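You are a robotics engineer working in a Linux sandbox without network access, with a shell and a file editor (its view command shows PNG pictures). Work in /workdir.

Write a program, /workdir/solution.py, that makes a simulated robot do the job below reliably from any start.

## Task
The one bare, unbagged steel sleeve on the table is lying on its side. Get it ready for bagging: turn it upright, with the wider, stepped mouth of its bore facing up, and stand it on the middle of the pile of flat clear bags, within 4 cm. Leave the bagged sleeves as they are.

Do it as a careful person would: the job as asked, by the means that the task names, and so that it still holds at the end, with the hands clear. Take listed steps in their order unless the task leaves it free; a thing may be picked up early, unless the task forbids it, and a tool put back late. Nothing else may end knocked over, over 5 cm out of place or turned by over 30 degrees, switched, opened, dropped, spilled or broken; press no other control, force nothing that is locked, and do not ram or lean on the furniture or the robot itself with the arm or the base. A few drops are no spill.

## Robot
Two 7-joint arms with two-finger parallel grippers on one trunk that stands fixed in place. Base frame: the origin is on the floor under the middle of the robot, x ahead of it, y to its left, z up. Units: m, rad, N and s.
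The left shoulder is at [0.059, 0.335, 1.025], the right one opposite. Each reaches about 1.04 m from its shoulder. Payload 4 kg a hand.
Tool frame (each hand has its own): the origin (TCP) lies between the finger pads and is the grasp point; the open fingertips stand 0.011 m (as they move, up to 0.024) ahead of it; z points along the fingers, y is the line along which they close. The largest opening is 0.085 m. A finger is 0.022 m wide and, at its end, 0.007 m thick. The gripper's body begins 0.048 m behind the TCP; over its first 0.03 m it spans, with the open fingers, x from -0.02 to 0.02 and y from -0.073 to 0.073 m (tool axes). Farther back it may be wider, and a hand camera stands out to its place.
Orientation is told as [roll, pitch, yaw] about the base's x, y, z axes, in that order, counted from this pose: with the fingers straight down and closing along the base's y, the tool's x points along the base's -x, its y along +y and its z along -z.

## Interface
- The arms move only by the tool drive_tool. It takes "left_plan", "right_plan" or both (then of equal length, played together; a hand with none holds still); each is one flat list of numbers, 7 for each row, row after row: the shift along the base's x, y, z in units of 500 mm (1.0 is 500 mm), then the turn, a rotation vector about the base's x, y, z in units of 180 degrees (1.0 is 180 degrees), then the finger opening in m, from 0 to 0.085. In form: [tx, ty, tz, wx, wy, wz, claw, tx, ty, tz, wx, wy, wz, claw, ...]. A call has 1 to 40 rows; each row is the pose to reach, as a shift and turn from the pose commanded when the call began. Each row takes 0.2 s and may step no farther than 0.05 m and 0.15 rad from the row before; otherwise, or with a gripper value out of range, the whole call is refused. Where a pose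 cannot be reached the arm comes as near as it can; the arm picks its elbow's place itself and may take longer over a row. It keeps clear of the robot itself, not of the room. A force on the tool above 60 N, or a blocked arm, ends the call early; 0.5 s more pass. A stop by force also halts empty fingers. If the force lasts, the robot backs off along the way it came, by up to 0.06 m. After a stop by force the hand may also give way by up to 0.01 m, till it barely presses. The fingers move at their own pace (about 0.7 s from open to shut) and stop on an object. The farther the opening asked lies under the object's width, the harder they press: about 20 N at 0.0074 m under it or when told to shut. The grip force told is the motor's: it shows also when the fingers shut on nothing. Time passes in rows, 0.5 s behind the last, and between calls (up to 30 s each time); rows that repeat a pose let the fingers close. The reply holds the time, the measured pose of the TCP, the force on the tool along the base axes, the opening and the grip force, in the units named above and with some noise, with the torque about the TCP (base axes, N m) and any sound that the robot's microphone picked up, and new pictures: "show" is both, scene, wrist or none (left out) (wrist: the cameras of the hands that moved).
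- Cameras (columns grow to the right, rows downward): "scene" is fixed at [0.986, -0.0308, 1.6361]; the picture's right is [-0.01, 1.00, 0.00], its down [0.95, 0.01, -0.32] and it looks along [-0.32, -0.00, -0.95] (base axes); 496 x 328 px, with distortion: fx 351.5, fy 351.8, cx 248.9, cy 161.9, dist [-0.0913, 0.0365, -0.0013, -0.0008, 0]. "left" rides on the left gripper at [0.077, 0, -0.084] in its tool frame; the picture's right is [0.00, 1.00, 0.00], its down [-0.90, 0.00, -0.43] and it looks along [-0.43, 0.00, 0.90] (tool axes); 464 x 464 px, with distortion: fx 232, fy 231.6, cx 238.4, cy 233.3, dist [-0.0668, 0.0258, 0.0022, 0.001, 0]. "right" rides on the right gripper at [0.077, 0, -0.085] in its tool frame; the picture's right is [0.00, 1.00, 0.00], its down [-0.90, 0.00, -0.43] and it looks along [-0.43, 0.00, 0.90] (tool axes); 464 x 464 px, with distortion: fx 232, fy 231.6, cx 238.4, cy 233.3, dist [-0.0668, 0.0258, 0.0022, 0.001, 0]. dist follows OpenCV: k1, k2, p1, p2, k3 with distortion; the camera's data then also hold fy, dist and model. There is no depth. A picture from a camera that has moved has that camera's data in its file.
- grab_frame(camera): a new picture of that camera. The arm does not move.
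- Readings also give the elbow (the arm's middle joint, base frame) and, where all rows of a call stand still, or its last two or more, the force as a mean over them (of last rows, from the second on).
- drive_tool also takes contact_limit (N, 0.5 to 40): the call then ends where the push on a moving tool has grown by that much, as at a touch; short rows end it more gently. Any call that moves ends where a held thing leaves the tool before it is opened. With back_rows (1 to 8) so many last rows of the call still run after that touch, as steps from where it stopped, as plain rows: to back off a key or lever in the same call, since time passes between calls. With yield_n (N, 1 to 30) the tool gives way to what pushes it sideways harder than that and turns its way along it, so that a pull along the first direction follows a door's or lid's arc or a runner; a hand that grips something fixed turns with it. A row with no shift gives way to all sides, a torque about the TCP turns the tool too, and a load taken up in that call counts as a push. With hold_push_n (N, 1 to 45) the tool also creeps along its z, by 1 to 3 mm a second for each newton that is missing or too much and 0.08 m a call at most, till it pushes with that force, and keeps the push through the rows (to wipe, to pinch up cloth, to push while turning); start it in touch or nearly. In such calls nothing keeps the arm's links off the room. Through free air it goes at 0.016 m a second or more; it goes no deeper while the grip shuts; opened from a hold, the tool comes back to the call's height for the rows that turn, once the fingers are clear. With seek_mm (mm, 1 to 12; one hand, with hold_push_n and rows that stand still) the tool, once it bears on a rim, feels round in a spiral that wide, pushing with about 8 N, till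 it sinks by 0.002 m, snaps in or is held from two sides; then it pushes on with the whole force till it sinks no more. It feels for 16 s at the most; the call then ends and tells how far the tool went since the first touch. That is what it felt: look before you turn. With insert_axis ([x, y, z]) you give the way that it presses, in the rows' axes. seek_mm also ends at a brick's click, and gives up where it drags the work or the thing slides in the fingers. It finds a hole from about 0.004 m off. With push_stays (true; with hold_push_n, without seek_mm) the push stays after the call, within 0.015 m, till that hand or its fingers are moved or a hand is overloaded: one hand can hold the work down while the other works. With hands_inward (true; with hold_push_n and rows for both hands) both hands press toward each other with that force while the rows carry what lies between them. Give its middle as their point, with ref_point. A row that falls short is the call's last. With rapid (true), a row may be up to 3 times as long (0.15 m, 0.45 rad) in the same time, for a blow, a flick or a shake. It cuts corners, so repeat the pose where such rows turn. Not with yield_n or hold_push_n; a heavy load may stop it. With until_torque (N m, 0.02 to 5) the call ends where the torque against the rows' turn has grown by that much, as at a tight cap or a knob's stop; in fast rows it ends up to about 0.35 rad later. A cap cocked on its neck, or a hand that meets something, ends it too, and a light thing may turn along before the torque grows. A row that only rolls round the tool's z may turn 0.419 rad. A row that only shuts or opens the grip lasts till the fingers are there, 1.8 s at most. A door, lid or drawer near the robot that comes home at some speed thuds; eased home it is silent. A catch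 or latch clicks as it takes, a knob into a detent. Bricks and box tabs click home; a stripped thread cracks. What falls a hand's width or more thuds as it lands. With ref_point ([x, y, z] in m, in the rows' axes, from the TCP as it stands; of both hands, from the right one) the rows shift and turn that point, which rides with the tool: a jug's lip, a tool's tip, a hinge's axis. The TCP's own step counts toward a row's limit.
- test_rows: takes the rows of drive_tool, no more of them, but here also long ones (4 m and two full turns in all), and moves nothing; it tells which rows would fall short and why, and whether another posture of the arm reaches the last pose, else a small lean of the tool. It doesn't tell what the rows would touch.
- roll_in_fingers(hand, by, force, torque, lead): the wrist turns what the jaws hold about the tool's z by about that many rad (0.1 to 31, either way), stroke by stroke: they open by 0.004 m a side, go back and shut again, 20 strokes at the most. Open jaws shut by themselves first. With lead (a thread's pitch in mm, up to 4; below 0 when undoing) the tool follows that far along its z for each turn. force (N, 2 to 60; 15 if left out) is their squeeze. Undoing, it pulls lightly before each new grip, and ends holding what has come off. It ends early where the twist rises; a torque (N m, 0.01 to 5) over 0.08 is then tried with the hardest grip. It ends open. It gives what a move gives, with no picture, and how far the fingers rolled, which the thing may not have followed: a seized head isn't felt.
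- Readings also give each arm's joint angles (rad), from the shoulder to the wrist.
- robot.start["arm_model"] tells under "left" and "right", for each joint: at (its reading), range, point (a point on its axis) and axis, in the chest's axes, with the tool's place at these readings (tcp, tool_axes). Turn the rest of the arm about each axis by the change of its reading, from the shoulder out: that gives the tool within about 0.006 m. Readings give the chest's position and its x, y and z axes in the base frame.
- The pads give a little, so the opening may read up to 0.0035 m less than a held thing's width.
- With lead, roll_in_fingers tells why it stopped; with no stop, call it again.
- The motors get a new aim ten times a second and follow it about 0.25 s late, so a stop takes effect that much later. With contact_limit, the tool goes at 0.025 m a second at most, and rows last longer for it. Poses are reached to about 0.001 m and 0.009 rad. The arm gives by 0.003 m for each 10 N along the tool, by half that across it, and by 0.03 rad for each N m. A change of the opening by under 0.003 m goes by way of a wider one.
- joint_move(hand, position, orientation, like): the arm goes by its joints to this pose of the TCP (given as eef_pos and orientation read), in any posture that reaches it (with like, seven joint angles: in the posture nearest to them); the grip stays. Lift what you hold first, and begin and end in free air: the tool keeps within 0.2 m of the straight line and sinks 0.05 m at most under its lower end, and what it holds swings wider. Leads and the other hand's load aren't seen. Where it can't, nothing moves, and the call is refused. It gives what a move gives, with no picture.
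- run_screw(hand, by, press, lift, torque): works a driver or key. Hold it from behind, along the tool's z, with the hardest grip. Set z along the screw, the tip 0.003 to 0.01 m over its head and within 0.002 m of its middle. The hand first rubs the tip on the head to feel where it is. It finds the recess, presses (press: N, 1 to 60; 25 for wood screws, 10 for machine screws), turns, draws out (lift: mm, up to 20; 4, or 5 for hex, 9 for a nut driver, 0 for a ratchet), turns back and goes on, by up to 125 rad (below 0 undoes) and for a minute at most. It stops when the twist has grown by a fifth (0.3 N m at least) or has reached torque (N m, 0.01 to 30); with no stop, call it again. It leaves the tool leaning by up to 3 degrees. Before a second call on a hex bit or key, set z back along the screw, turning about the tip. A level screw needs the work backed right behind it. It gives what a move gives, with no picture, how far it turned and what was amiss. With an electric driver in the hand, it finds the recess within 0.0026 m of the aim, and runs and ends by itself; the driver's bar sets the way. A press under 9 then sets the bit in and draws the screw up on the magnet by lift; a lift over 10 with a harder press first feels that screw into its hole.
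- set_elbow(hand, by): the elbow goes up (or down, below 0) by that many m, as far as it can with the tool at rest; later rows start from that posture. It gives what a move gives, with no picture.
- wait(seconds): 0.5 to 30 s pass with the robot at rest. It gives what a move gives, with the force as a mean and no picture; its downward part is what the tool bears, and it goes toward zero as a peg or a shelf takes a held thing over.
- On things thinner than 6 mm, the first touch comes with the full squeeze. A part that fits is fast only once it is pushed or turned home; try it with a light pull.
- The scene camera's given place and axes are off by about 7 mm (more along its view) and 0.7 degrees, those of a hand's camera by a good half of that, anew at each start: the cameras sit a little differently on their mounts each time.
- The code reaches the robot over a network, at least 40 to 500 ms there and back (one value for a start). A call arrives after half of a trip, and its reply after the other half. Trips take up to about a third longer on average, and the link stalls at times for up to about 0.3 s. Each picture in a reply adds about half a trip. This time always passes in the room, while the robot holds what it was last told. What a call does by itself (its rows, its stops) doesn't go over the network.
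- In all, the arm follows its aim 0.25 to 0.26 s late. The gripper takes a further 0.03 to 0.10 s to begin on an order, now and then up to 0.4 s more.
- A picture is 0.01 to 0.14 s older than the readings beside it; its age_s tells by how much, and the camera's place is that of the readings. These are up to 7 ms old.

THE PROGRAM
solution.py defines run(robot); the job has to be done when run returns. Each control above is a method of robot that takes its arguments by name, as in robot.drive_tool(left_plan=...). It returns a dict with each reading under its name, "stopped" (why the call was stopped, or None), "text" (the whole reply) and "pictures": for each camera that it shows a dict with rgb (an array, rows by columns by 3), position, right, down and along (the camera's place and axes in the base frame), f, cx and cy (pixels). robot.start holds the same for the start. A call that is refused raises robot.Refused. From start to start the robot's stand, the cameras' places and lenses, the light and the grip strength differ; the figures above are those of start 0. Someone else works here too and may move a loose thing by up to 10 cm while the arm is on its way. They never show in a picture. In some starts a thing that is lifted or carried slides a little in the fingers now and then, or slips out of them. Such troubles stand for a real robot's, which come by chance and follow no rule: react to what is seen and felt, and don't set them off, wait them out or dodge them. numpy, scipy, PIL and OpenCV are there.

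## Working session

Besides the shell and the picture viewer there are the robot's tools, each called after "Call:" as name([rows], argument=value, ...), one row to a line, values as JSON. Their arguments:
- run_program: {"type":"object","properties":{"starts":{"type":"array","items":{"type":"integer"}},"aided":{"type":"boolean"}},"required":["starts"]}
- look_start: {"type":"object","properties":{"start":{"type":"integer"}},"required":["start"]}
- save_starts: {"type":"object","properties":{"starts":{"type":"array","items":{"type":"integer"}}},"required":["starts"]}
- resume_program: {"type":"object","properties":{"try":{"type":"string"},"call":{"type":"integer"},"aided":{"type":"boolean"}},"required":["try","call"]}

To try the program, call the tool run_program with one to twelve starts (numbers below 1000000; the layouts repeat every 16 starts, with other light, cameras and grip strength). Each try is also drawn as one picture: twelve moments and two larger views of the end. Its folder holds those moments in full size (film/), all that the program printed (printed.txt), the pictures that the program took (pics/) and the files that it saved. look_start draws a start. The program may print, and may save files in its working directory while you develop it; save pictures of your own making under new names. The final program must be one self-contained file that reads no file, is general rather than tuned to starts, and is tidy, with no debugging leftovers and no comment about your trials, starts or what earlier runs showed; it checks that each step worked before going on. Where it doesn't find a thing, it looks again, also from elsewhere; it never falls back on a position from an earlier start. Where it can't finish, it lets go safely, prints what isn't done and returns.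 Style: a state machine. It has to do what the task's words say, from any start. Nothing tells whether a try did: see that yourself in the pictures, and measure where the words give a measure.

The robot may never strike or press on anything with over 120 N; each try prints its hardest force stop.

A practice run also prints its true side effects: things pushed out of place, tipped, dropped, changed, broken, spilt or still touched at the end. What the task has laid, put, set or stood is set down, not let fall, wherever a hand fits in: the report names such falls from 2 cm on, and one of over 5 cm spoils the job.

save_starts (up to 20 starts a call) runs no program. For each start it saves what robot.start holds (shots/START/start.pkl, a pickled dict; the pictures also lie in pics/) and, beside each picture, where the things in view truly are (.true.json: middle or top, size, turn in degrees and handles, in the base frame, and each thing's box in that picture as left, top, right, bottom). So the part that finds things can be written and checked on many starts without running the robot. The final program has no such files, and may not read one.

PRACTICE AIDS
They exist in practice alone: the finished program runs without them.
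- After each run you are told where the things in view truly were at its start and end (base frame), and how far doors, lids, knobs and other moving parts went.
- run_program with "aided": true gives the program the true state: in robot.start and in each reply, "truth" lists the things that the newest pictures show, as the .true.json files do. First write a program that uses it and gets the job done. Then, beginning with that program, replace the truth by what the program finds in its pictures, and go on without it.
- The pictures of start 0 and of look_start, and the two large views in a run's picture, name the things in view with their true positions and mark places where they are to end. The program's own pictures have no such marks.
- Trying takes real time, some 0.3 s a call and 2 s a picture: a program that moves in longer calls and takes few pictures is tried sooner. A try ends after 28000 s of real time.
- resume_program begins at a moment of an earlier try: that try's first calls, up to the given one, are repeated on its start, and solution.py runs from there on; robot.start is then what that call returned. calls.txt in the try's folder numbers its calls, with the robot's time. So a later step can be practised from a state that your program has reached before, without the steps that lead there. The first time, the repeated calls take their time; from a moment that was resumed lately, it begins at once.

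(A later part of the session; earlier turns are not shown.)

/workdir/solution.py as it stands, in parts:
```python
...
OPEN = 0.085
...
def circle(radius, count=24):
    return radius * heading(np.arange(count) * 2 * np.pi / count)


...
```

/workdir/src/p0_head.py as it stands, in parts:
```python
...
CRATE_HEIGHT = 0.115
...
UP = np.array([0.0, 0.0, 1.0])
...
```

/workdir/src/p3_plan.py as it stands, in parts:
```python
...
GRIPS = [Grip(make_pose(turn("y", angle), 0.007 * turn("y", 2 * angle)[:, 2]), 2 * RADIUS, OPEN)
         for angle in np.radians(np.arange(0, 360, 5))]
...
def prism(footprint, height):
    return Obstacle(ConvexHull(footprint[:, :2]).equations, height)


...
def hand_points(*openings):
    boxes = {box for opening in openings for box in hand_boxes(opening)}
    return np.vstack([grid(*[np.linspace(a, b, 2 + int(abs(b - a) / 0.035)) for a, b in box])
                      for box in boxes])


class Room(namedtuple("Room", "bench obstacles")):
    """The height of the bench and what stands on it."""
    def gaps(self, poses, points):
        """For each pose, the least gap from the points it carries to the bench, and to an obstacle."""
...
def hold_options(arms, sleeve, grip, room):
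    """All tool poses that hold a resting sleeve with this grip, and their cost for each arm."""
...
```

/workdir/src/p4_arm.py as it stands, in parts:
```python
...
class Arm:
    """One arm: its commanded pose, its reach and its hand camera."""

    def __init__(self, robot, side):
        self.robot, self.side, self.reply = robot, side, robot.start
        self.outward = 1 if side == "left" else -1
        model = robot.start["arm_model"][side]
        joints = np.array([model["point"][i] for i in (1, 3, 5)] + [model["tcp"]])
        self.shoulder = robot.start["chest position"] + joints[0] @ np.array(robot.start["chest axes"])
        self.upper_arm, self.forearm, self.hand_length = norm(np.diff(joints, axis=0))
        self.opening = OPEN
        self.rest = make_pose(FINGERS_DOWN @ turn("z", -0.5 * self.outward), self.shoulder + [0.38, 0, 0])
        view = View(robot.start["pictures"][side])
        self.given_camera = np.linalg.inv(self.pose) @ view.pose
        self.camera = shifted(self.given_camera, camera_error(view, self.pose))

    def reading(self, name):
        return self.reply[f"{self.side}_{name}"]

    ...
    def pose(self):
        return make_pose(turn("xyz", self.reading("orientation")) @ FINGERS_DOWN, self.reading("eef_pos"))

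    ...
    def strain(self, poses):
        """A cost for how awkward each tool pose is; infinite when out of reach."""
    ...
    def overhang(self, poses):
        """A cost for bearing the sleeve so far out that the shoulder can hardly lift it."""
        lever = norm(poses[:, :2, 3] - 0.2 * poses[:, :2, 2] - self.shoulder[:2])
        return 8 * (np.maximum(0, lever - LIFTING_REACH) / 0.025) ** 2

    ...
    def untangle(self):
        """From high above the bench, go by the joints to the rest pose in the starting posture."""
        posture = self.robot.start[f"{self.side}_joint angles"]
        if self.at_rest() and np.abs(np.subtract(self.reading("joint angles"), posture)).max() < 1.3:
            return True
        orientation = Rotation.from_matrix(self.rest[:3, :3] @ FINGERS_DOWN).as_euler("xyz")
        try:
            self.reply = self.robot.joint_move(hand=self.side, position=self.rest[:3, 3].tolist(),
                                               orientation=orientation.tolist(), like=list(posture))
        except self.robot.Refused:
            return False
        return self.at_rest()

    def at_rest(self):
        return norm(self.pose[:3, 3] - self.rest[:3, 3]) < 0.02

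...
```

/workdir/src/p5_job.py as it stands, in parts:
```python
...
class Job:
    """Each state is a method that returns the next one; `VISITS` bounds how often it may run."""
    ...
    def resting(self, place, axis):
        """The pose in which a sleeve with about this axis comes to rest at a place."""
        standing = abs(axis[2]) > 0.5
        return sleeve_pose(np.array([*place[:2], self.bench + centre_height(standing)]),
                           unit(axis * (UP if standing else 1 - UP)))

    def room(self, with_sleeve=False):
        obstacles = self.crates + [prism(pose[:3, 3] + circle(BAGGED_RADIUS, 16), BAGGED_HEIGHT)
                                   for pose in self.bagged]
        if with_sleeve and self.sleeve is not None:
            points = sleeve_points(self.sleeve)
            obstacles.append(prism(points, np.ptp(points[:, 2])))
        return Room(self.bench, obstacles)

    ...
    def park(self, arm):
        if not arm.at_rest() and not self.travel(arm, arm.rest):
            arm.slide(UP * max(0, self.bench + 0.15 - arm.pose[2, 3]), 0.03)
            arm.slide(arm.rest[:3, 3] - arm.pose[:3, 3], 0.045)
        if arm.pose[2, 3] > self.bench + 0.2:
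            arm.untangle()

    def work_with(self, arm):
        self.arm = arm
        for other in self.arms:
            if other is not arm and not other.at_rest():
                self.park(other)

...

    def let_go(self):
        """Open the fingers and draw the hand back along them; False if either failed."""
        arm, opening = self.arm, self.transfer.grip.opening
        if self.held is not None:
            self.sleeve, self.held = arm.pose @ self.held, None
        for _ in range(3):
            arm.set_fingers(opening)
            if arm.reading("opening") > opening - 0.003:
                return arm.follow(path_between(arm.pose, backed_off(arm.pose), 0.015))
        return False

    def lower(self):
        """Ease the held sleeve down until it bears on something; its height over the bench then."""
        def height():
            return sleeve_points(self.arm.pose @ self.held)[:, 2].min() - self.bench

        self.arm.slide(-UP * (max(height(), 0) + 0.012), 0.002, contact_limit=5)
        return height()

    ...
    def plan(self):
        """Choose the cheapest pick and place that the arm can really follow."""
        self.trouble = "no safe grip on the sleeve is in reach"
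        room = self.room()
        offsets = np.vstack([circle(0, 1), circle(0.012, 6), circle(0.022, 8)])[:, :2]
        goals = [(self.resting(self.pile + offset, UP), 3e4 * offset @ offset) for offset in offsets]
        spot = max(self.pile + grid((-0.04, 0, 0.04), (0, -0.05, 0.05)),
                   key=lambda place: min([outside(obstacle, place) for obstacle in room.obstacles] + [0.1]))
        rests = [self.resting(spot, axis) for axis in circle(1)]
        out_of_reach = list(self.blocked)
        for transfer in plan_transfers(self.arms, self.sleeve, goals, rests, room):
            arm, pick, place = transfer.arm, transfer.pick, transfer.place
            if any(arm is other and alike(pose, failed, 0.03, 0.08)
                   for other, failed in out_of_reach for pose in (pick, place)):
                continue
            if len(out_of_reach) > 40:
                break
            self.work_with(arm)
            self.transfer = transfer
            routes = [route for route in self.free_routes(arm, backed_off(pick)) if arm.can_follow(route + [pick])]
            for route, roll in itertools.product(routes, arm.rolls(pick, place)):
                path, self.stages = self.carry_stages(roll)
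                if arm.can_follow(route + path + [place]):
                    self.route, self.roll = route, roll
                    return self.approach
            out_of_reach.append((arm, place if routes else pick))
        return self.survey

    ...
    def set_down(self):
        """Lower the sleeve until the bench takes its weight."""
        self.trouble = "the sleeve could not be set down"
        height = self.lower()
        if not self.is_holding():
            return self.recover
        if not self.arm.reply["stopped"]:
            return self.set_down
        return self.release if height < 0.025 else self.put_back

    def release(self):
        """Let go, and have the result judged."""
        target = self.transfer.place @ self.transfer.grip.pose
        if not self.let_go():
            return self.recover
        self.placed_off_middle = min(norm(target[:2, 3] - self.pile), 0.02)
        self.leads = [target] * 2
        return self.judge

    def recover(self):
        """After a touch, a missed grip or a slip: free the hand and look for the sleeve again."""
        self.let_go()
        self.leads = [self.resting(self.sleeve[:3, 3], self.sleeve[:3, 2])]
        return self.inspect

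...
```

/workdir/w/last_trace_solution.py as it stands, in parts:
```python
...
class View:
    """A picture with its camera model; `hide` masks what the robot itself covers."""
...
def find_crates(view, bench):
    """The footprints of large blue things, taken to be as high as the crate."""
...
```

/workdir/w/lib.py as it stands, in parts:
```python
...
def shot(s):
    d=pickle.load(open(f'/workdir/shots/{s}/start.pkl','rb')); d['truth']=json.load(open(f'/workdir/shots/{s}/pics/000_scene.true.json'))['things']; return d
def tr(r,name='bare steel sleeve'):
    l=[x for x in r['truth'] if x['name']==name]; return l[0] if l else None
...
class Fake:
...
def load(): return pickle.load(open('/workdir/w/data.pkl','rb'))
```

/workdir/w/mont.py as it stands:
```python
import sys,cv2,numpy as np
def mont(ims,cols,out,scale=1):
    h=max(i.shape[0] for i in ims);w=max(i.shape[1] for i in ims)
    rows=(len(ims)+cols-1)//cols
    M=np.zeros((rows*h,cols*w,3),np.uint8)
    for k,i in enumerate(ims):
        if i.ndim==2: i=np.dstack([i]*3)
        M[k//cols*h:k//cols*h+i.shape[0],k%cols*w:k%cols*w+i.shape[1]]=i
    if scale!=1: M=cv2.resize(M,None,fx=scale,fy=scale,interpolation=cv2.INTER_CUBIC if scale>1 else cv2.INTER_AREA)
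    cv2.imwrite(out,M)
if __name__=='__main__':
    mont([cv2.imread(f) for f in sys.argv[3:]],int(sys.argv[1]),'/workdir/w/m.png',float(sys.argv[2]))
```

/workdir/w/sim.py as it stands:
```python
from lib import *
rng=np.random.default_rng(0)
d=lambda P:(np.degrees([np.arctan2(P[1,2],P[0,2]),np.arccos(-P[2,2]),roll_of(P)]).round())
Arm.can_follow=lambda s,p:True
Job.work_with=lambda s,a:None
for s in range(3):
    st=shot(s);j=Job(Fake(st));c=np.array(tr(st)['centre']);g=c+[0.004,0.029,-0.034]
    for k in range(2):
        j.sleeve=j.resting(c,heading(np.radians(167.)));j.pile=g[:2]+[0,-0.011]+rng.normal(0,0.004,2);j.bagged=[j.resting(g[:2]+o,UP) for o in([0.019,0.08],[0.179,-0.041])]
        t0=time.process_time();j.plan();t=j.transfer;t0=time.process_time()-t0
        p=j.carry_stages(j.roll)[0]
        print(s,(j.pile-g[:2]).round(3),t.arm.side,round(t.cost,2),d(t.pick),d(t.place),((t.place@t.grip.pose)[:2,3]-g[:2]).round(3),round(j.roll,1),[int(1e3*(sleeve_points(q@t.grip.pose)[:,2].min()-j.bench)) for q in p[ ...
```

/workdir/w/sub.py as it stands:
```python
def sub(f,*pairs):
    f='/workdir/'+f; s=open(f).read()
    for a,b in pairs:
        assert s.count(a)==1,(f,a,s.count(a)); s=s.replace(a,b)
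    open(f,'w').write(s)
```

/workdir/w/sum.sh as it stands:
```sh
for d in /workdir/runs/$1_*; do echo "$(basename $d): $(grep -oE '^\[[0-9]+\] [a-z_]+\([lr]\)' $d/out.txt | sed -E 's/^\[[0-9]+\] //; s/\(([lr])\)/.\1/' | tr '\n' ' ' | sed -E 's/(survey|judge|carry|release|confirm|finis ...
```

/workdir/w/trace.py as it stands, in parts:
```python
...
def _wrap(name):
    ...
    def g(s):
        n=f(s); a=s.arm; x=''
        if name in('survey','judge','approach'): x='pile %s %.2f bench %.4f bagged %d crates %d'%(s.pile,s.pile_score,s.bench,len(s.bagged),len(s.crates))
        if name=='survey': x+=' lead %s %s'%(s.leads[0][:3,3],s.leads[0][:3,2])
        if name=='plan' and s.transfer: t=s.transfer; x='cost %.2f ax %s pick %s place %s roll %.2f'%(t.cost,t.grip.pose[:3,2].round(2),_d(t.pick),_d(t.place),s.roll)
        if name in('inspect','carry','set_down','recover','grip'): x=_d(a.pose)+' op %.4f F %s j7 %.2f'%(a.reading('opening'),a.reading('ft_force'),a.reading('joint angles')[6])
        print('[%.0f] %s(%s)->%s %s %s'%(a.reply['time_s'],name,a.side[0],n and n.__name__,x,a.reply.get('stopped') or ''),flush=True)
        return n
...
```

```bash
cd /workdir/w && export OMP_NUM_THREADS=1 && cat > cl.py <<'EOF'
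from lib import *
st=shot(1);j=Job(Fake(st));c=np.array(tr(st)['centre']);g=c+[0.004,0.029,-0.034]
print(st['arm_model']['left']['range'])
j.pile=g[:2]+[-0.003,-0.009];j.bagged=[j.resting(g[:2]+o,UP) for o in([0.019,0.08],)]
v=View(st['pictures']['scene']);crates=[prism(f,CRATE_HEIGHT) for f in find_crates(v,j.bench)]
S=j.resting(j.pile,UP)
for gi in (125,135,145):
    grip=GRIPS[gi//5]; poses,costs=hold_options(j.arms,S,grip,j.room())
    hp=hand_points(grip.opening,grip.width)
    gap=j.room().gaps(poses,hp)[1]; gc=Room(j.bench,crates).gaps(poses,hp)[1]
    az=np.degrees(np.arctan2(poses[:,1,2],poses[:,0,2]))
    print('tilt',np.degrees(np.arccos(-poses[0,2,2])).round())
    for k in np.argsort(az):
        if -85<az[k]<62: print('  az %4.0f gap %5.1f crate %5.0f'%(az[k],1e3*gap[k],1e3*gc[k]),'strain',np.array([a.strain(poses)[k] for a in j.arms]).round(2),'over',np.array([a.overhang(poses)[k] for a in j.arms]).round(2),'tot',costs[:,k].round(2))
EOF
python3 cl.py
```

```text
[[-3.05433, 3.05433], [-2.19911, 2.19911], [-3.05433, 3.05433], [0.03491, 2.53073], [-3.05433, 3.05433], [-2.04204, 2.04204], [-3.05433, 3.05433]]
tilt 55.0
  az  -83 gap -14.3 crate    -8 strain [inf inf] over [ 12.77 563.02] tot [inf inf]
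  az  -75 gap  -4.5 crate    -8 strain [inf inf] over [  1.84 466.79] tot [inf inf]
  az  -68 gap  -3.4 crate     9 strain [0.69  inf] over [  0.   375.51] tot [inf inf]
  az  -60 gap  -7.6 crate    31 strain [0.02  inf] over [  0.   291.67] tot [inf inf]
  az  -53 gap  -7.6 crate    52 strain [ 0. inf] over [  0.   217.35] tot [inf inf]
  az  -45 gap -14.9 crate    61 strain [ 0. inf] over [  0.   153.99] tot [inf inf]
  az  -38 gap -17.2 crate    64 strain [ 0. inf] over [  0.   102.42] tot [inf inf]
  az  -30 gap -17.2 crate    67 strain [1.48  inf] over [ 0.  62.7] tot [inf inf]
  az  -23 gap -13.4 crate    72 strain [ 0. inf] over [ 0.   34.23] tot [inf inf]
  az  -15 gap  -6.4 crate    82 strain [ 0. inf] over [ 0.   15.69] tot [inf inf]
  az   -8 gap  -2.4 crate    90 strain [0.   0.83] over [0.   5.26] tot [inf inf]
  az   -0 gap  -1.3 crate    98 strain [0.   0.15] over [0.  0.8] tot [inf inf]
  az    8 gap  -2.1 crate    99 strain [0. 0.] over [0. 0.] tot [inf inf]
  az   15 gap  -0.8 crate   102 strain [0. 0.] over [0. 0.] tot [inf inf]
  az   23 gap   3.1 crate   106 strain [0. 0.] over [0. 0.] tot [2.32 2.32]
  az   30 gap   6.5 crate   111 strain [0.35 0.  ] over [0. 0.] tot [1.75 1.4 ]
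  az   38 gap  10.8 crate   115 strain [inf  0.] over [0.42 0.  ] tot [ inf 0.69]
  az   45 gap  15.7 crate   118 strain [inf  0.] over [8.01 0.  ] tot [ inf 0.45]
  az   53 gap  21.8 crate   121 strain [ inf 0.09] over [26.08  0.39] tot [ inf 0.92]
  az   60 gap  26.4 crate   125 strain [ inf 0.62] over [55.29  3.85] tot [ inf 4.92]
tilt 45.0
  az  -83 gap   3.7 crate    23 strain [inf inf] over [ 17.84 510.17] tot [inf inf]
  az  -75 gap   2.2 crate    23 strain [inf inf] over [  5.42 430.05] tot [inf inf]
  az  -68 gap   1.3 crate    23 strain [inf inf] over [  0.3  353.51] tot [inf inf]
  az  -60 gap   1.3 crate    31 strain [0.31  inf] over [  0.   282.54] tot [3.26  inf]
  az  -53 gap  -5.9 crate    52 strain [ 0. inf] over [  0.   218.75] tot [inf inf]
  az  -45 gap -10.5 crate    68 strain [ 0. inf] over [  0.   163.34] tot [inf inf]
  az  -38 gap -12.0 crate    68 strain [ 0. inf] over [  0.   116.96] tot [inf inf]
  az  -30 gap -12.5 crate    71 strain [ 0. inf] over [ 0.   79.77] tot [inf inf]
  az  -23 gap -10.5 crate    75 strain [ 0. inf] over [ 0.   51.38] tot [inf inf]
  az  -15 gap  -4.1 crate    81 strain [ 0. inf] over [ 0.   30.94] tot [inf inf]
  az   -8 gap  -2.7 crate    90 strain [ 0. inf] over [ 0.   17.23] tot [inf inf]
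  az   -0 gap  -1.2 crate    98 strain [0.   1.02] over [0.   8.81] tot [inf inf]
  az    8 gap  -1.9 crate    98 strain [0.   0.45] over [0.   4.18] tot [inf inf]
  az   15 gap  -0.4 crate   101 strain [0.   0.18] over [0.   1.96] tot [inf inf]
  az   23 gap   3.6 crate   104 strain [0.14 0.09] over [0.   1.12] tot [2.33 3.4 ]
  az   30 gap   7.7 crate   108 strain [0.88 0.08] over [0.   1.05] tot [2.04 2.29]
  az   38 gap  12.0 crate   114 strain [ inf 0.15] over [2.97 1.69] tot [ inf 2.42]
  az   45 gap  17.0 crate   118 strain [ inf 0.37] over [12.86  3.53] tot [ inf 4.35]
  az   53 gap  23.1 crate   122 strain [ inf 0.86] over [30.68  7.52] tot [ inf 8.84]
  az   60 gap  27.7 crate   126 strain [inf inf] over [56.9  14.98] tot [inf inf]
tilt 35.0
  az  -83 gap  11.1 crate    47 strain [inf inf] over [ 25.78 453.01] tot [inf inf]
  az  -75 gap   9.5 crate    45 strain [inf inf] over [ 12.65 390.77] tot [inf inf]
  az  -68 gap   9.5 crate    45 strain [inf inf] over [  4.56 330.73] tot [inf inf]
  az  -60 gap   4.5 crate    48 strain [inf inf] over [  0.71 274.32] tot [inf inf]
  az  -53 gap  -4.2 crate    56 strain [0.55  inf] over [  0.   222.73] tot [inf inf]
  az  -45 gap  -7.4 crate    71 strain [0.16  inf] over [  0.   176.87] tot [inf inf]
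  az  -38 gap  -9.9 crate    74 strain [0.01  inf] over [  0.   137.27] tot [inf inf]
  az  -30 gap  -9.9 crate    76 strain [ 0. inf] over [  0.   104.15] tot [inf inf]
  az  -23 gap  -8.4 crate    79 strain [ 0. inf] over [ 0.   77.38] tot [inf inf]
  az  -15 gap  -4.2 crate    84 strain [ 0. inf] over [ 0.   56.53] tot [inf inf]
  az   -8 gap   0.4 crate    90 strain [ 0. inf] over [ 0.   40.96] tot [inf inf]
  az   -0 gap  -1.0 crate    98 strain [ 0. inf] over [ 0.   29.87] tot [inf inf]
  az    8 gap  -1.5 crate    98 strain [0.09  inf] over [ 0.   22.43] tot [inf inf]
  az   15 gap   0.4 crate    99 strain [0.38  inf] over [ 0.  17.9] tot [inf inf]
  az   23 gap   4.6 crate   102 strain [1.02  inf] over [ 0.2  15.69] tot [3.08  inf]
  az   30 gap   9.6 crate   106 strain [inf inf] over [ 2.86 15.48] tot [inf inf]
  az   38 gap  14.0 crate   111 strain [inf inf] over [ 9.45 17.23] tot [inf inf]
  az   45 gap  19.0 crate   117 strain [inf inf] over [20.85 21.21] tot [inf inf]
  az   53 gap  25.1 crate   122 strain [inf inf] over [37.65 27.95] tot [inf inf]
  az   60 gap  29.8 crate   127 strain [inf inf] over [60.13 38.17] tot [inf inf]
```

```bash
cd /workdir/w && export OMP_NUM_THREADS=1 && python3 - <<'EOF'
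from sub import sub
sub('src/p5_job.py',
('''        offsets = np.vstack([circle(0, 1), circle(0.012, 6), circle(0.022, 8)])[:, :2]
        goals = [(self.resting(self.pile + offset, UP), 3e4 * offset @ offset) for offset in offsets]''',
'''        offsets = np.vstack([circle(0, 1), circle(0.006, 4), circle(0.012, 6), circle(0.022, 8)])[:, :2]
        goals = [(self.resting(self.pile + offset, UP), 2e4 * offset @ offset) for offset in offsets]'''),
('''    def let_go(self):
        """Open the fingers and draw the hand back along them; False if either failed."""
        arm, opening = self.arm, self.transfer.grip.opening
''','''    def let_go(self, opening):
        """Open the fingers and draw the hand back along them; False if either failed."""
        arm = self.arm
'''),
("        if not self.let_go():\n","        if not self.let_go(self.transfer.grip.width + 0.011):\n"),
('''again."""
        self.let_go()
''','''again."""
        self.let_go(self.transfer.grip.opening)
'''),
('''            self.lower()
            self.let_go()
''','''            self.lower()
            self.let_go(self.transfer.grip.opening)
'''))
EOF
python3 sim.py; cd ..; (cat src/p[0-9]_*.py w/trace.py w/mover.py; echo "SEED=1; DIST=(0.03,0.10); YAW=0.4; PDOWN=0; MODES=['a','b','b','s']") > solution.py
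```

```text
0 [ 0.001 -0.012] right 1.47 [-6. 45. 16.] [ 45.  45. 135.] [ 0.001 -0.012] 2.1 [8, 10, 14, 16, 14, 15, 14, 13, 9, 7] 1.9
0 [ 0.003 -0.011] right 1.58 [-6. 45. 16.] [ 45.  45. 135.] [ 0.003 -0.011] 2.1 [8, 10, 14, 16, 14, 15, 14, 13, 9, 7] 1.9
1 [-0.002 -0.01 ] left 1.96 [-13.  35.  13.] [ 30.  55. 150.] [-0.008 -0.01 ] -3.9 [8, 7, 9, 12, 16, 17, 19, 17, 16, 15, 16, 16, 15, 11, 9, 7] 2.3
1 [ 0.005 -0.007] left 2.98 [-13.  35.  13.] [ 30.  55. 150.] [ 0.005 -0.013] -3.9 [8, 7, 9, 12, 16, 17, 19, 17, 16, 15, 16, 16, 15, 11, 9, 7] 2.3
2 [-0.003 -0.016] right 0.75 [-13.  35.  13.] [ 45.  55. 135.] [-0.003 -0.016] 2.1 [8, 7, 13, 17, 16, 14, 15, 14, 15, 10, 7, 7] 2.2
2 [-0.002 -0.011] right 0.75 [-13.  35.  13.] [ 45.  55. 135.] [-0.002 -0.011] 2.1 [8, 7, 13, 17, 16, 14, 15, 14, 15, 10, 7, 7] 2.2
```

Call:
run_program(starts=[100,115,105,116,119,124,126,106])

```text
start 100: the program ran to its end; ended at 147 s after 64 calls; force stops 0; side effects: none; picture: runs/017_start100/film.png
truly, at the start (base frame, m): bare steel sleeve middle [0.868, 0.059, 0.802], turned -103.0 degrees; pile of clear bags top [0.872, 0.088, 0.768], turned -96.0 degrees; bagged steel sleeve middle [0.885, 0.341, 0.804], turned -160.0 degrees
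truly, at the end (base frame, m): bare steel sleeve middle [0.869, 0.08, 0.786], turned 27.0 degrees; pile of clear bags top [0.872, 0.088, 0.768], turned -96.0 degrees; counter's clear key middle [0.753, -0.428, 0.794], slid to -0.0 (shut 0.0, open 0.002); counter's plus key middle [0.753, -0.462, 0.794], slid to -0.0 (shut 0.0, open 0.002); piece counter middle [0.775, -0.445, 0.779], turned -90.0 degrees
truly, parts that move: counter's clear key slides from 0 (shut) to 2 (open) mm: -0 at the start, -0 to -0 on the way, -0 at the end; counter's plus key slides from 0 (shut) to 2 (open) mm: -0 at the start, -0 to -0 on the way, -0 at the end
mode b shift [ 0.05  -0.048  0.   ] axis [-1.    0.04  0.  ]

start 115: the program ran to its end; ended at 203 s after 91 calls; force stops 0; side effects: none; picture: runs/017_start115/film.png
truly, at the start (base frame, m): bare steel sleeve middle [0.868, 0.009, 0.802], turned -103.0 degrees; pile of clear bags top [0.872, 0.038, 0.768], turned -96.0 degrees
truly, at the end (base frame, m): bare steel sleeve middle [0.87, 0.028, 0.786], turned 138.0 degrees; pile of clear bags top [0.872, 0.038, 0.768], turned -96.0 degrees; flat clear bag middle [0.867, 0.006, 0.767]; flat clear bag middle [0.869, 0.017, 0.768]; flat clear bag middle [0.872, 0.039, 0.766]; bagged steel sleeve middle [0.891, 0.118, 0.785], turned -90.0 degrees; counter's clear key middle [0.753, -0.478, 0.794], slid to -0.0 (shut 0.0, open 0.002); piece counter middle [0.775, -0.495, 0.779], turned -90.0 degrees; bagged steel sleeve middle [1.051, -0.003, 0.783], turned -6.0 degrees; counter's plus key middle [0.753, -0.512, 0.794], slid to -0.0 (shut 0.0, open 0.002); bagged steel sleeve middle [1.092, -0.098, 0.783], turned 154.0 degrees
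truly, parts that move: counter's clear key slides from 0 (shut) to 2 (open) mm: -0 at the start, -0 to -0 on the way, -0 at the end; counter's plus key slides from 0 (shut) to 2 (open) mm: -0 at the start, -0 to -0 on the way, -0 at the end
mode s shift [0.092 0.034 0.   ] axis [-0.98 -0.18  0.  ]

start 105: the program ran to its end; ended at 144 s after 61 calls; force stops 0; side effects: none; picture: runs/017_start105/film.png
truly, at the start (base frame, m): bare steel sleeve middle [0.868, 0.009, 0.802], turned -103.0 degrees; pile of clear bags top [0.872, 0.038, 0.768], turned -96.0 degrees; bagged steel sleeve middle [0.884, 0.291, 0.804], turned -160.0 degrees; bagged steel sleeve middle [0.887, 0.488, 0.804], turned -160.0 degrees; counter's clear key middle [0.753, -0.478, 0.794], slid to -0.0 (shut 0.0, open 0.002); bagged steel sleeve middle [0.891, 0.118, 0.785], turned -90.0 degrees
truly, at the end (base frame, m): bare steel sleeve middle [0.867, 0.023, 0.786], turned 93.0 degrees; pile of clear bags top [0.872, 0.038, 0.768], turned -96.0 degrees; counter's clear key middle [0.753, -0.478, 0.794], slid to -0.0 (shut 0.0, open 0.002); counter's plus key middle [0.753, -0.512, 0.794], slid to -0.0 (shut 0.0, open 0.002); piece counter middle [0.775, -0.495, 0.779], turned -90.0 degrees
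truly, parts that move: counter's clear key slides from 0 (shut) to 2 (open) mm: -0 at the start, -0 to -0 on the way, -0 at the end; counter's plus key slides from 0 (shut) to 2 (open) mm: -0 at the start, -0 to -0 on the way, -0 at the end
mode b shift [ 0.048 -0.053  0.   ] axis [-0.87  0.49  0.  ]

start 116: the program ran to its end; ended at 170 s after 61 calls; force stops 0; side effects: none; picture: runs/017_start116/film.png
truly, at the start (base frame, m): bare steel sleeve middle [0.868, 0.059, 0.802], turned -103.0 degrees; pile of clear bags top [0.872, 0.088, 0.768], turned -96.0 degrees; counter's clear key middle [0.753, -0.428, 0.794], slid to -0.0 (shut 0.0, open 0.002); bagged steel sleeve middle [0.891, 0.168, 0.785], turned -90.0 degrees; flat clear bag middle [0.873, 0.089, 0.766]; counter's plus key middle [0.753, -0.462, 0.794], slid to -0.0 (shut 0.0, open 0.002); bagged steel sleeve middle [0.885, 0.341, 0.804], turned -160.0 degrees; bagged steel sleeve middle [0.872, 0.376, 0.804], turned -160.0 degrees; flat clear bag middle [0.87, 0.067, 0.768]; flat clear bag middle [0.868, 0.056, 0.767]; bagged steel sleeve middle [0.859, 0.41, 0.804], turned -128.0 degrees; piece counter middle [0.775, -0.445, 0.779], turned -90.0 degrees; bagged steel sleeve middle [0.846, 0.444, 0.804], turned -160.0 degrees
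truly, at the end (base frame, m): bare steel sleeve middle [0.872, 0.072, 0.786], turned 116.0 degrees; pile of clear bags top [0.872, 0.088, 0.768], turned -96.0 degrees; counter's clear key middle [0.753, -0.428, 0.794], slid to -0.0 (shut 0.0, open 0.002); counter's plus key middle [0.753, -0.462, 0.794], slid to -0.0 (shut 0.0, open 0.002); piece counter middle [0.775, -0.445, 0.779], turned -90.0 degrees
truly, parts that move: counter's clear key slides from 0 (shut) to 2 (open) mm: -0 at the start, -0 to -0 on the way, -0 at the end; counter's plus key slides from 0 (shut) to 2 (open) mm: -0 at the start, -0 to -0 on the way, -0 at the end
mode b shift [ 0.037 -0.058  0.   ] axis [-0.88  0.48  0.  ]

start 119: the program ran to its end; ended at 125 s after 55 calls; force stops 0; side effects: none; picture: runs/017_start119/film.png
truly, at the start (base frame, m): bare steel sleeve middle [0.868, 0.059, 0.802], turned -103.0 degrees; pile of clear bags top [0.872, 0.088, 0.768], turned -96.0 degrees; counter's clear key middle [0.753, -0.428, 0.794], slid to -0.0 (shut 0.0, open 0.002); counter's plus key middle [0.753, -0.462, 0.794], slid to -0.0 (shut 0.0, open 0.002); piece counter middle [0.775, -0.445, 0.779], turned -90.0 degrees; bagged steel sleeve middle [0.846, 0.444, 0.804], turned -160.0 degrees; bagged steel sleeve middle [0.834, 0.479, 0.804], turned 20.0 degrees; bagged steel sleeve middle [0.859, 0.41, 0.804], turned -128.0 degrees; bagged steel sleeve middle [0.821, 0.513, 0.804], turned 52.0 degrees; bagged steel sleeve middle [0.872, 0.376, 0.804], turned -160.0 degrees; bagged steel sleeve middle [0.808, 0.547, 0.804], turned -160.0 degrees; bagged steel sleeve middle [0.884, 0.341, 0.804], turned -160.0 degrees
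truly, at the end (base frame, m): bare steel sleeve middle [0.869, 0.076, 0.786], turned 125.0 degrees; pile of clear bags top [0.872, 0.088, 0.768], turned -96.0 degrees; counter's clear key middle [0.753, -0.428, 0.794], slid to -0.0 (shut 0.0, open 0.002); counter's plus key middle [0.753, -0.462, 0.794], slid to -0.0 (shut 0.0, open 0.002); piece counter middle [0.775, -0.445, 0.779], turned -90.0 degrees
truly, parts that move: counter's clear key slides from 0 (shut) to 2 (open) mm: -0 at the start, -0 to -0 on the way, -0 at the end; counter's plus key slides from 0 (shut) to 2 (open) mm: -0 at the start, -0 to -0 on the way, -0 at the end
mode a shift [ 0.061 -0.001  0.   ] axis [-0.99  0.15  0.  ]

start 124: the program ran to its end; ended at 152 s after 65 calls; force stops 0; side effects: none; picture: runs/017_start124/film.png
truly, at the start (base frame, m): bare steel sleeve middle [0.868, 0.059, 0.802], turned -103.0 degrees; pile of clear bags top [0.872, 0.088, 0.768], turned -96.0 degrees; bagged steel sleeve middle [0.846, 0.444, 0.804], turned -160.0 degrees; bagged steel sleeve middle [0.834, 0.479, 0.804], turned 20.0 degrees; bagged steel sleeve middle [0.859, 0.41, 0.804], turned -128.0 degrees; bagged steel sleeve middle [0.821, 0.513, 0.804], turned 52.0 degrees; bagged steel sleeve middle [0.872, 0.376, 0.804], turned -160.0 degrees; bagged steel sleeve middle [0.808, 0.547, 0.804], turned -160.0 degrees; bagged steel sleeve middle [0.884, 0.341, 0.804], turned -160.0 degrees; bagged steel sleeve middle [0.913, 0.47, 0.804], turned 20.0 degrees; bagged steel sleeve middle [0.9, 0.504, 0.804], turned 20.0 degrees; bagged steel sleeve middle [0.925, 0.435, 0.804], turned 20.0 degrees; bagged steel sleeve middle [0.887, 0.538, 0.804],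 turned -160.0 degrees; bagged steel sleeve middle [0.938, 0.401, 0.804], turned -160.0 degrees; bagged steel sleeve middle [0.891, 0.168, 0.785], turned -90.0 degrees; bagged steel sleeve middle [0.875, 0.573, 0.804], turned 20.0 degrees
truly, at the end (base frame, m): bare steel sleeve middle [0.87, 0.077, 0.786], turned 123.0 degrees; pile of clear bags top [0.872, 0.088, 0.768], turned -96.0 degrees; counter's clear key middle [0.753, -0.428, 0.794], slid to -0.0 (shut 0.0, open 0.002); counter's plus key middle [0.753, -0.462, 0.794], slid to -0.0 (shut 0.0, open 0.002); piece counter middle [0.775, -0.445, 0.779], turned -90.0 degrees
truly, parts that move: counter's clear key slides from 0 (shut) to 2 (open) mm: -0 at the start, -0 to -0 on the way, -0 at the end; counter's plus key slides from 0 (shut) to 2 (open) mm: -0 at the start, -0 to -0 on the way, -0 at the end
mode s shift [ 0.028 -0.021  0.   ] axis [-0.84  0.54  0.  ]

start 126: the program ran to its end; ended at 232 s after 109 calls; force stops 0; side effects: none; picture: runs/017_start126/film.png
truly, at the start (base frame, m): bare steel sleeve middle [0.868, 0.059, 0.802], turned -103.0 degrees; pile of clear bags top [0.872, 0.088, 0.768], turned -96.0 degrees; bagged steel sleeve middle [0.846, 0.444, 0.804], turned -160.0 degrees; bagged steel sleeve middle [0.859, 0.41, 0.804], turned -128.0 degrees; bagged steel sleeve middle [0.834, 0.479, 0.804], turned 20.0 degrees; bagged steel sleeve middle [0.872, 0.376, 0.804], turned -160.0 degrees; bagged steel sleeve middle [0.821, 0.513, 0.804], turned 52.0 degrees; bagged steel sleeve middle [0.884, 0.341, 0.804], turned -160.0 degrees; bagged steel sleeve middle [0.808, 0.547, 0.804], turned -160.0 degrees; bagged steel sleeve middle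 [0.913, 0.47, 0.804], turned 20.0 degrees; bagged steel sleeve middle [0.925, 0.435, 0.804], turned 20.0 degrees; bagged steel sleeve middle [0.9, 0.504, 0.804], turned 20.0 degrees; bagged steel sleeve middle [0.891, 0.168, 0.785], turned -90.0 degrees; bagged steel sleeve middle [0.938, 0.401, 0.804], turned -160.0 degrees; bagged steel sleeve middle [0.887, 0.538, 0.804], turned -160.0 degrees; bagged steel sleeve middle [0.951, 0.367, 0.804], turned 20.0 degrees
truly, at the end (base frame, m): bare steel sleeve middle [0.867, 0.081, 0.786], turned 161.0 degrees; pile of clear bags top [0.872, 0.088, 0.768], turned -96.0 degrees; counter's clear key middle [0.753, -0.428, 0.794], slid to -0.0 (shut 0.0, open 0.002); counter's plus key middle [0.753, -0.462, 0.794], slid to -0.0 (shut 0.0, open 0.002); piece counter middle [0.775, -0.445, 0.779], turned -90.0 degrees
truly, parts that move: counter's clear key slides from 0 (shut) to 2 (open) mm: -0 at the start, -0 to -0 on the way, -0 at the end; counter's plus key slides from 0 (shut) to 2 (open) mm: -0 at the start, -0 to -0 on the way, -0 at the end
mode s shift [-0.02   0.031  0.   ] axis [-0.84  0.54  0.  ]

start 106: the program ran to its end; ended at 124 s after 59 calls; force stops 0; side effects: none; picture: runs/017_start106/film.png
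truly, at the start (base frame, m): bare steel sleeve middle [0.868, 0.059, 0.802], turned -103.0 degrees; pile of clear bags top [0.872, 0.088, 0.768], turned -96.0 degrees; counter's plus key middle [0.753, -0.462, 0.794], slid to -0.0 (shut 0.0, open 0.002); piece counter middle [0.775, -0.445, 0.779], turned -90.0 degrees
truly, at the end (base frame, m): bare steel sleeve middle [0.87, 0.082, 0.786], turned 141.0 degrees; pile of clear bags top [0.872, 0.088, 0.768], turned -96.0 degrees; counter's clear key middle [0.753, -0.428, 0.794], slid to -0.0 (shut 0.0, open 0.002); counter's plus key middle [0.753, -0.462, 0.794], slid to -0.0 (shut 0.0, open 0.002); piece counter middle [0.775, -0.445, 0.779], turned -90.0 degrees
truly, parts that move: counter's plus key slides from 0 (shut) to 2 (open) mm: -0 at the start, -0 to -0 on the way, -0 at the end; counter's clear key slides from 0 (shut) to 2 (open) mm: -0 at the start, -0 to -0 on the way, -0 at the end
mode b shift [-0.035 -0.016  0.   ] axis [-1.  -0.1  0. ]
```

```bash
cd /workdir && sed -i 's/grep -E "short|/grep -E "^    short|/' w/sum.sh && bash w/sum.sh 017 | cut -c1-600
```

```text
017_start100: survey inspect.l judge plan approach grip.l carry carry carry set_down release judge moved.l plan approach inspect.l judge plan approach grip.l carry carry carry set_down release judge inspect.l judge confirm finish  cannot=3
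    held 0.59 -9.9  0.1  4.3 0.0
    held 0.73 5.9 0.  9.9 0.0
017_start105: survey inspect.r judge plan approach grip.l carry carry carry set_down release judge moved.l plan approach inspect.r judge plan approach grip.l carry carry carry set_down release judge confirm finish  cannot=2
017_start106: survey inspect.l judge plan approach grip.l carry carry carry set_down release judge moved.l plan approach inspect.l judge plan approach grip.r carry carry carry set_down release judge confirm finish  cannot=2
017_start115: survey inspect.l judge plan approach grip.r carry carry carry set_down set_down release judge moved.l survey inspect.l judge plan approach grip.r carry carry carry set_down release judge plan approach grip.r carry carry carry set_down release judge confirm finish  cannot=14
    short right [ 0.439 -0.335  1.025] a/t/r [ 45.  45. -45.] at [ 0.69  -0.129  0.956] a/t/r [ 45.  45. -45.] None [0.047, 1.939, -2.99, 1.665, 2.482, 2.051, -3.065]
017_start116: survey inspect.l judge plan approach grip.l carry carry carry set_down release judge moved.l plan approach inspect.l judge plan approach grip.l carry carry carry set_down release judge confirm finish  cannot=3
017_start119: survey inspect.r judge plan approach grip.l carry carry carry set_down release judge moved.l inspect.l judge plan approach grip.l carry carry carry set_down release judge confirm finish  cannot=1
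017_start124: survey inspect.l judge plan approach grip.l carry carry carry set_down release judge moved.l survey inspect.r judge plan approach grip.l carry carry carry set_down release judge confirm finish  cannot=7
017_start126: survey inspect.l judge plan approach grip.l carry carry carry carry set_down release judge plan approach grip.r carry carry carry carry set_down release judge inspect.r judge moved.l survey inspect.l judge plan approach grip.r carry carry carry set_down release judge inspect.r judge plan approach grip.r carry carry carry set_down release judge confirm finish  cannot=5
    held 0.82  6.1  0.1 10.7 0.0
    held 0.70 -13.1  -0.2   2.9 0.0
```

```bash
cd /workdir && sed -n '/MOVED/,$p' runs/017_start115/out.txt | cut -c1-330
```

```text
[0] moved(l) MOVED s [0.092 0.034 0.   ] 0.3804739497431123
[28] survey(l)->inspect pile [0.869 0.027] 0.00 bench 0.7670 bagged 1 crates 1 lead [0.966 0.037 0.801] [0.983 0.185 0.   ] 
[100] inspect(l)->judge [0.864 0.072 0.928] a/t/r [-15.  40. -60.] op 0.0853 F [0.0, -0.4, -0.4] j7 1.43 
    saw ('0.65 0.44 True True', array([0.964, 0.037, 0.8  ]), array([-0.985, -0.17 ,  0.   ]))
[100] judge(l)->plan pile [0.867 0.027] 0.00 bench 0.7670 bagged 6 crates 1 
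    cannot right [0.958 0.037 0.799] a/t/r [  15.   71. -179.] 52 right hand would fall short: row 14, 21 (row 14: joint 7 at its end (1 is at the shoulder); short by 0.028 m and 0.175 rad; another posture of the arm reaches the last pose)
[88] plan(r)->approach cost 18.10 ax [-0.34  0.   -0.94] pick [0.958 0.037 0.799] a/t/r [  15.   71. -179.] place [ 0.821 -0.021  0.799] a/t/r [ -15.   70. -165.] roll 0.25 
    saw ('0.81 0.65 True True', array([0.96 , 0.038, 0.801]), array([-0.981, -0.193,  0.   ]))
[135] approach(r)->grip pile [0.867 0.027] 0.00 bench 0.7670 bagged 7 crates 1 
[139] grip(r)->carry [0.953 0.037 0.8  ] a/t/r [  15.   70. -179.] op 0.0682 F [-0.2, -0.2, -3.7] j7 -2.04 
    held 0.62 [-0.2 -0.   2.3] 0.0
[142] carry(r)->carry [0.89  0.007 0.812] a/t/r [   0.   70. -172.] op 0.0682 F [-0.7, 0.0, -3.6] j7 -2.07 
    held 0.68 [-0.2  0.   2.3] 0.0
[145] carry(r)->carry [ 0.821 -0.021  0.806] a/t/r [ -15.   70. -165.] op 0.0682 F [-0.1, -0.6, -4.1] j7 -2.06 
    held 0.67 [-0.4  0.   2.3] 0.0
[145] carry(r)->set_down [ 0.821 -0.021  0.806] a/t/r [ -15.   70. -165.] op 0.0682 F [-0.1, -0.6, -4.1] j7 -2.06 
[148] set_down(r)->release [ 0.821 -0.021  0.802] a/t/r [ -15.   70. -165.] op 0.0682 F [0.6, 0.1, -1.0] j7 -2.07 stopped in row 8 (right hand): the force on the tool changed by as much as was asked; the commanded pose now lies on the row's line, as far along as the tool got
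[153] release(r)->judge  
    saw ('0.90 0.71 True True', array([ 0.828, -0.018,  0.802]), array([-0.968,  0.252,  0.   ]))
[153] judge(r)->plan pile [0.867 0.027] 0.00 bench 0.7670 bagged 7 crates 1 
    cannot right [ 0.823 -0.017  0.796] a/t/r [-15.  40.  15.] 39 right hand would fall short: row 19, 20 (row 19: joint 7 at its end (1 is at the shoulder); short by 0.001 m and 0.681 rad; another posture of the arm reaches the last pose)
    cannot right [ 0.823 -0.017  0.796] a/t/r [-15.  40.  15.] 39 right hand would fall short: row 17, 18, 19, 20 (row 17: joint 7 at its end (1 is at the shoulder); short by 0.004 m and 0.175 rad; another posture of the arm reaches the last pose)
    cannot right [ 0.824 -0.017  0.795] a/t/r [-15.  35.  15.] 40 right hand would fall short: row 19, 20 (row 19: joint 7 at its end (1 is at the shoulder); short by 0.002 m and 0.768 rad; another posture of the arm reaches the last pose)
    cannot right [ 0.824 -0.017  0.795] a/t/r [-15.  35.  15.] 40 right hand would fall short: row 16, 17, 18, 19, 20 (row 16: joint 7 at its end (1 is at the shoulder); short by 0.002 m and 0.07 rad; another posture of the arm reaches the last pose)
    cannot right [ 0.823 -0.017  0.796] a/t/r [-15.  45.  15.] 38 right hand would fall short: row 18, 19 (row 18: joint 7 at its end (1 is at the shoulder); short by 0.001 m and 0.611 rad; another posture of the arm reaches the last pose)
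    cannot right [ 0.823 -0.017  0.796] a/t/r [-15.  45.  15.] 38 right hand would fall short: row 16, 17, 18, 19 (row 16: joint 7 at its end (1 is at the shoulder); short by 0.003 m and 0.157 rad; another posture of the arm reaches the last pose)
    cannot right [ 0.822 -0.017  0.797] a/t/r [-15.  50.  15.] 37 right hand would fall short: row 18, 19 (row 18: joint 7 at its end (1 is at the shoulder); short by 0.001 m and 0.593 rad; another posture of the arm reaches the last pose)
    cannot right [ 0.822 -0.017  0.797] a/t/r [-15.  50.  15.] 37 right hand would fall short: row 16, 17, 18, 19 (row 16: joint 7 at its end (1 is at the shoulder); short by 0.003 m and 0.175 rad; another posture of the arm reaches the last pose)
    cannot right [ 0.824 -0.017  0.795] a/t/r [-15.  30.  15.] 42 right hand would fall short: row 20, 21 (row 20: joint 7 at its end (1 is at the shoulder); short by 0.002 m and 0.995 rad; another posture of the arm reaches the last pose)
    cannot right [ 0.824 -0.017  0.795] a/t/r [-15.  30.  15.] 41 right hand would fall short: row 17, 18, 19, 20, 21 (row 17: joint 7 at its end (1 is at the shoulder); short by 0.002 m and 0.105 rad; another posture of the arm reaches the last pose)
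[153] plan(r)->approach cost 1.48 ax [-0.71  0.   -0.71] pick [ 0.823 -0.017  0.796] a/t/r [ -15.   45. -165.] place [0.871 0.031 0.789] a/t/r [ 45.  45. -45.] roll 2.10 
    saw ('0.99 0.71 True True', array([ 0.828, -0.018,  0.804]), array([-0.968,  0.252,  0.   ]))
[174] approach(r)->grip pile [0.867 0.027] 0.00 bench 0.7670 bagged 7 crates 1 
[177] grip(r)->carry [ 0.823 -0.017  0.803] a/t/r [ -15.   45. -166.] op 0.0678 F [-1.0, -0.5, -3.0] j7 -1.55 
    held 0.82 [ 4.   0.1 -0.2] 0.0
[182] carry(r)->carry [0.845 0.011 0.819] a/t/r [  15.   41. -105.] op 0.0678 F [0.0, -0.6, -4.3] j7 -2.48 
    held 0.80 [-0.2  0.  -0.3] 0.0
[188] carry(r)->carry [0.873 0.032 0.8  ] a/t/r [ 45.  45. -45.] op 0.0678 F [-0.4, 0.8, -3.9] j7 -3.03 
    held 0.76 [-0.2 -0.  -0.5] 0.0
[188] carry(r)->set_down [0.873 0.032 0.8  ] a/t/r [ 45.  45. -45.] op 0.0678 F [-0.4, 0.8, -3.9] j7 -3.03 
[191] set_down(r)->release [0.874 0.032 0.795] a/t/r [ 45.  45. -45.] op 0.0678 F [-0.6, 0.7, -1.0] j7 -3.03 stopped in row 8 (right hand): the force on the tool changed by as much as was asked; the commanded pose now lies on the row's line, as far along as the tool got
[195] release(r)->judge  
    saw ('0.58 0.73 True True', array([0.869, 0.028, 0.788]), array([0., 0., 1.]))
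[195] judge(r)->confirm pile [0.867 0.027] 0.00 bench 0.7675 bagged 7 crates 1 
    cannot right [ 0.439 -0.335  1.025] a/t/r [ 0.  0. 29.] 59 right hand would fall short: row 18, 19, 20, 21, 22, 23, 24, 25 (row 18: joint 7 at its end (1 is at the shoulder); short by 0.007 m and 1.484 rad; another posture of the arm reaches the last pose)
    cannot right [ 0.439 -0.335  1.025] a/t/r [ 0.  0. 29.] 23 right hand would fall short: row 5, 6, 7, 8, 9, 10, 11, 12, 13, 14, 15, 16, 17, 18, 19, 20, 21, 22, 23 (row 5: joint 3, 7 at its end (1 is at the shoulder); short by 0.005 m and 0.017 rad; another posture of the arm reaches the last pose)
    short right [ 0.439 -0.335  1.025] a/t/r [ 45.  45. -45.] at [ 0.69  -0.129  0.956] a/t/r [ 45.  45. -45.] None [0.047, 1.939, -2.99, 1.665, 2.482, 2.051, -3.065]
[202] confirm(r)->finish  
Done: the sleeve stands on the middle of the pile, stepped mouth up.
[202] finish(r)->None  
```

View /workdir/runs/017_start115/film.png

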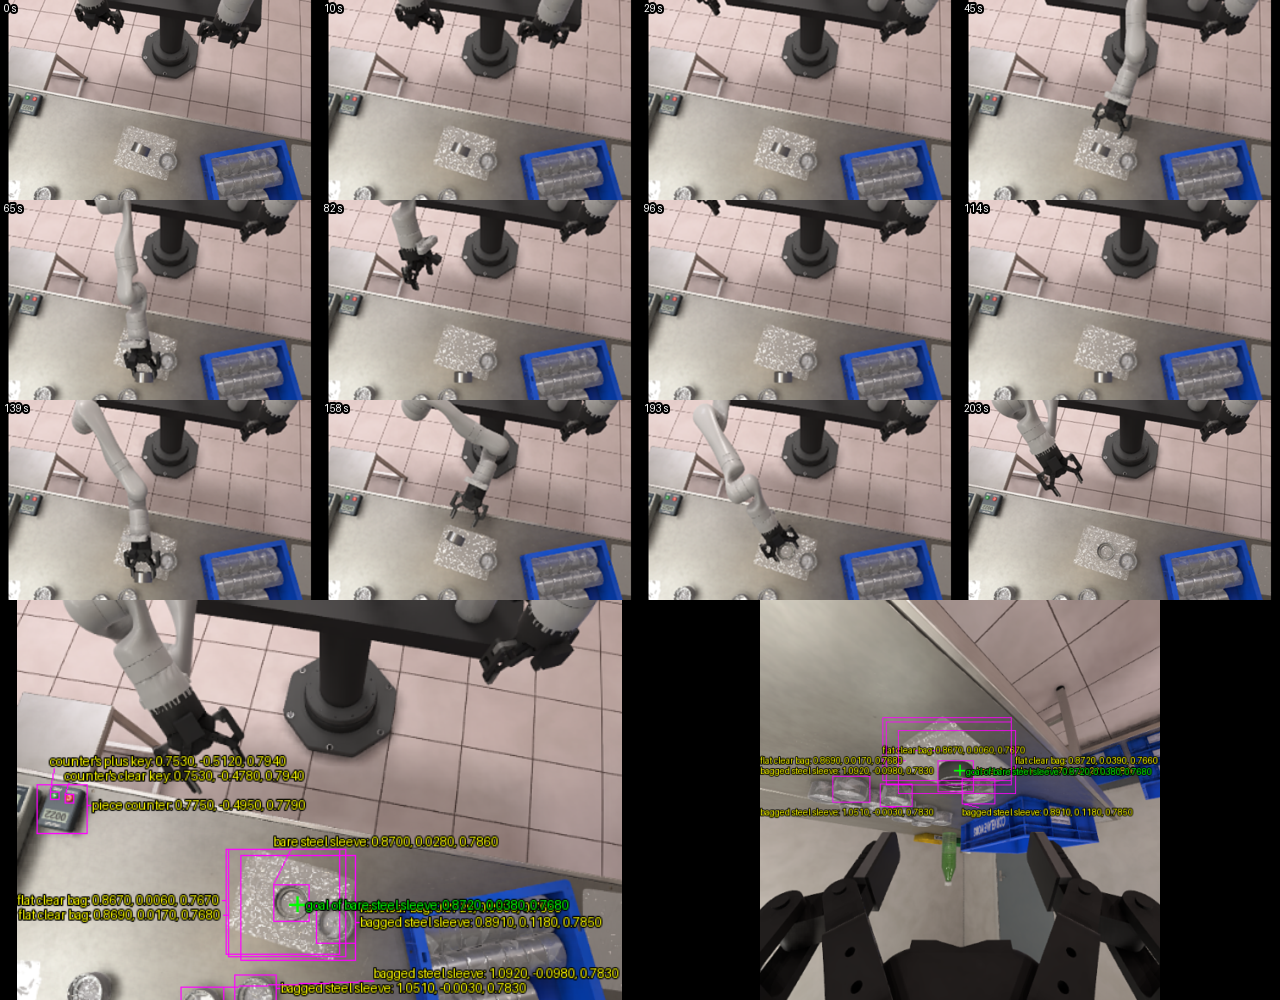

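```bash
cd /workdir/w && python3 - <<'EOF'
from sub import sub
sub('src/p4_arm.py',
('''        posture = self.robot.start[f"{self.side}_joint angles"]
        if self.at_rest() and np.abs(np.subtract(self.reading("joint angles"), posture)).max() < 1.3:
            return True
''','''        if self.at_rest() and np.abs(self.posture - self.reading("joint angles")).max() < 1.3:
            return True
'''),
("like=list(posture))","like=self.posture.tolist())"),
("        self.opening = OPEN\n","        self.opening = OPEN\n        self.posture = np.array(self.reading(\"joint angles\"))\n"),
('''    def at_rest(self):''','''    def is_twisted(self):
        """Whether the upper arm has rolled so far that the elbow is on its way down."""
        return abs(self.reading("joint angles")[2]) > 1.6

    def at_rest(self):'''),
('"""One arm: its commanded pose, its reach and its hand camera."""','"""One arm: its pose, its reach and its hand camera."""'))
sub('src/p5_job.py',
("            if other is not arm and not other.at_rest():","            if other.is_twisted() or not (other is arm or other.at_rest()):"),
("self.bench + 0.15 - arm.pose[2, 3]","self.bench + 0.21 - arm.pose[2, 3]"))
s=open('trace.py').read()
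s=s.replace("j7 %.2f'%(a.reading('opening'),a.reading('ft_force'),a.reading('joint angles')[6])","j3 %.2f j7 %.2f'%(a.reading('opening'),a.reading('ft_force'),a.reading('joint angles')[2],a.reading('joint angles')[6])")
open('trace.py','w').write(s)
import pickle,glob
print(sorted(round(pickle.load(open(f,'rb'))[h+'_joint angles'][2],1) for f in glob.glob('../shots/*/start.pkl') for h in('left','right')))
EOF
cd ..; (cat src/p[0-9]_*.py w/trace.py w/mover.py; echo "SEED=2; DIST=(0.02,0.08); YAW=3.1; PDOWN=0.3; MODES=['b','s']") > solution.py
```

```text
[-1.3, -1.3, -1.3, -1.2, -1.2, -1.1, -1.1, -1.1, -1.1, -1.1, -1.0, -1.0, -1.0, -1.0, -1.0, -1.0, -1.0, -1.0, -1.0, -1.0, -1.0, -1.0, -1.0, -1.0, -1.0, -1.0, -1.0, -1.0, -0.9, -0.9, -0.9, -0.9, -0.9, -0.9, -0.9, -0.9, -0.9, -0.9, -0.9, -0.9, -0.9, -0.8, -0.8, -0.8, -0.8, -0.8, -0.8, -0.8, -0.8, -0.7, -0.7, -0.7, -0.7, -0.7, -0.7, -0.7, -0.7, -0.7, -0.7, -0.7, -0.7, -0.7, -0.7, -0.7, -0.6, -0.6, -0.6, -0.6, -0.6, -0.6, -0.6, -0.5]
```

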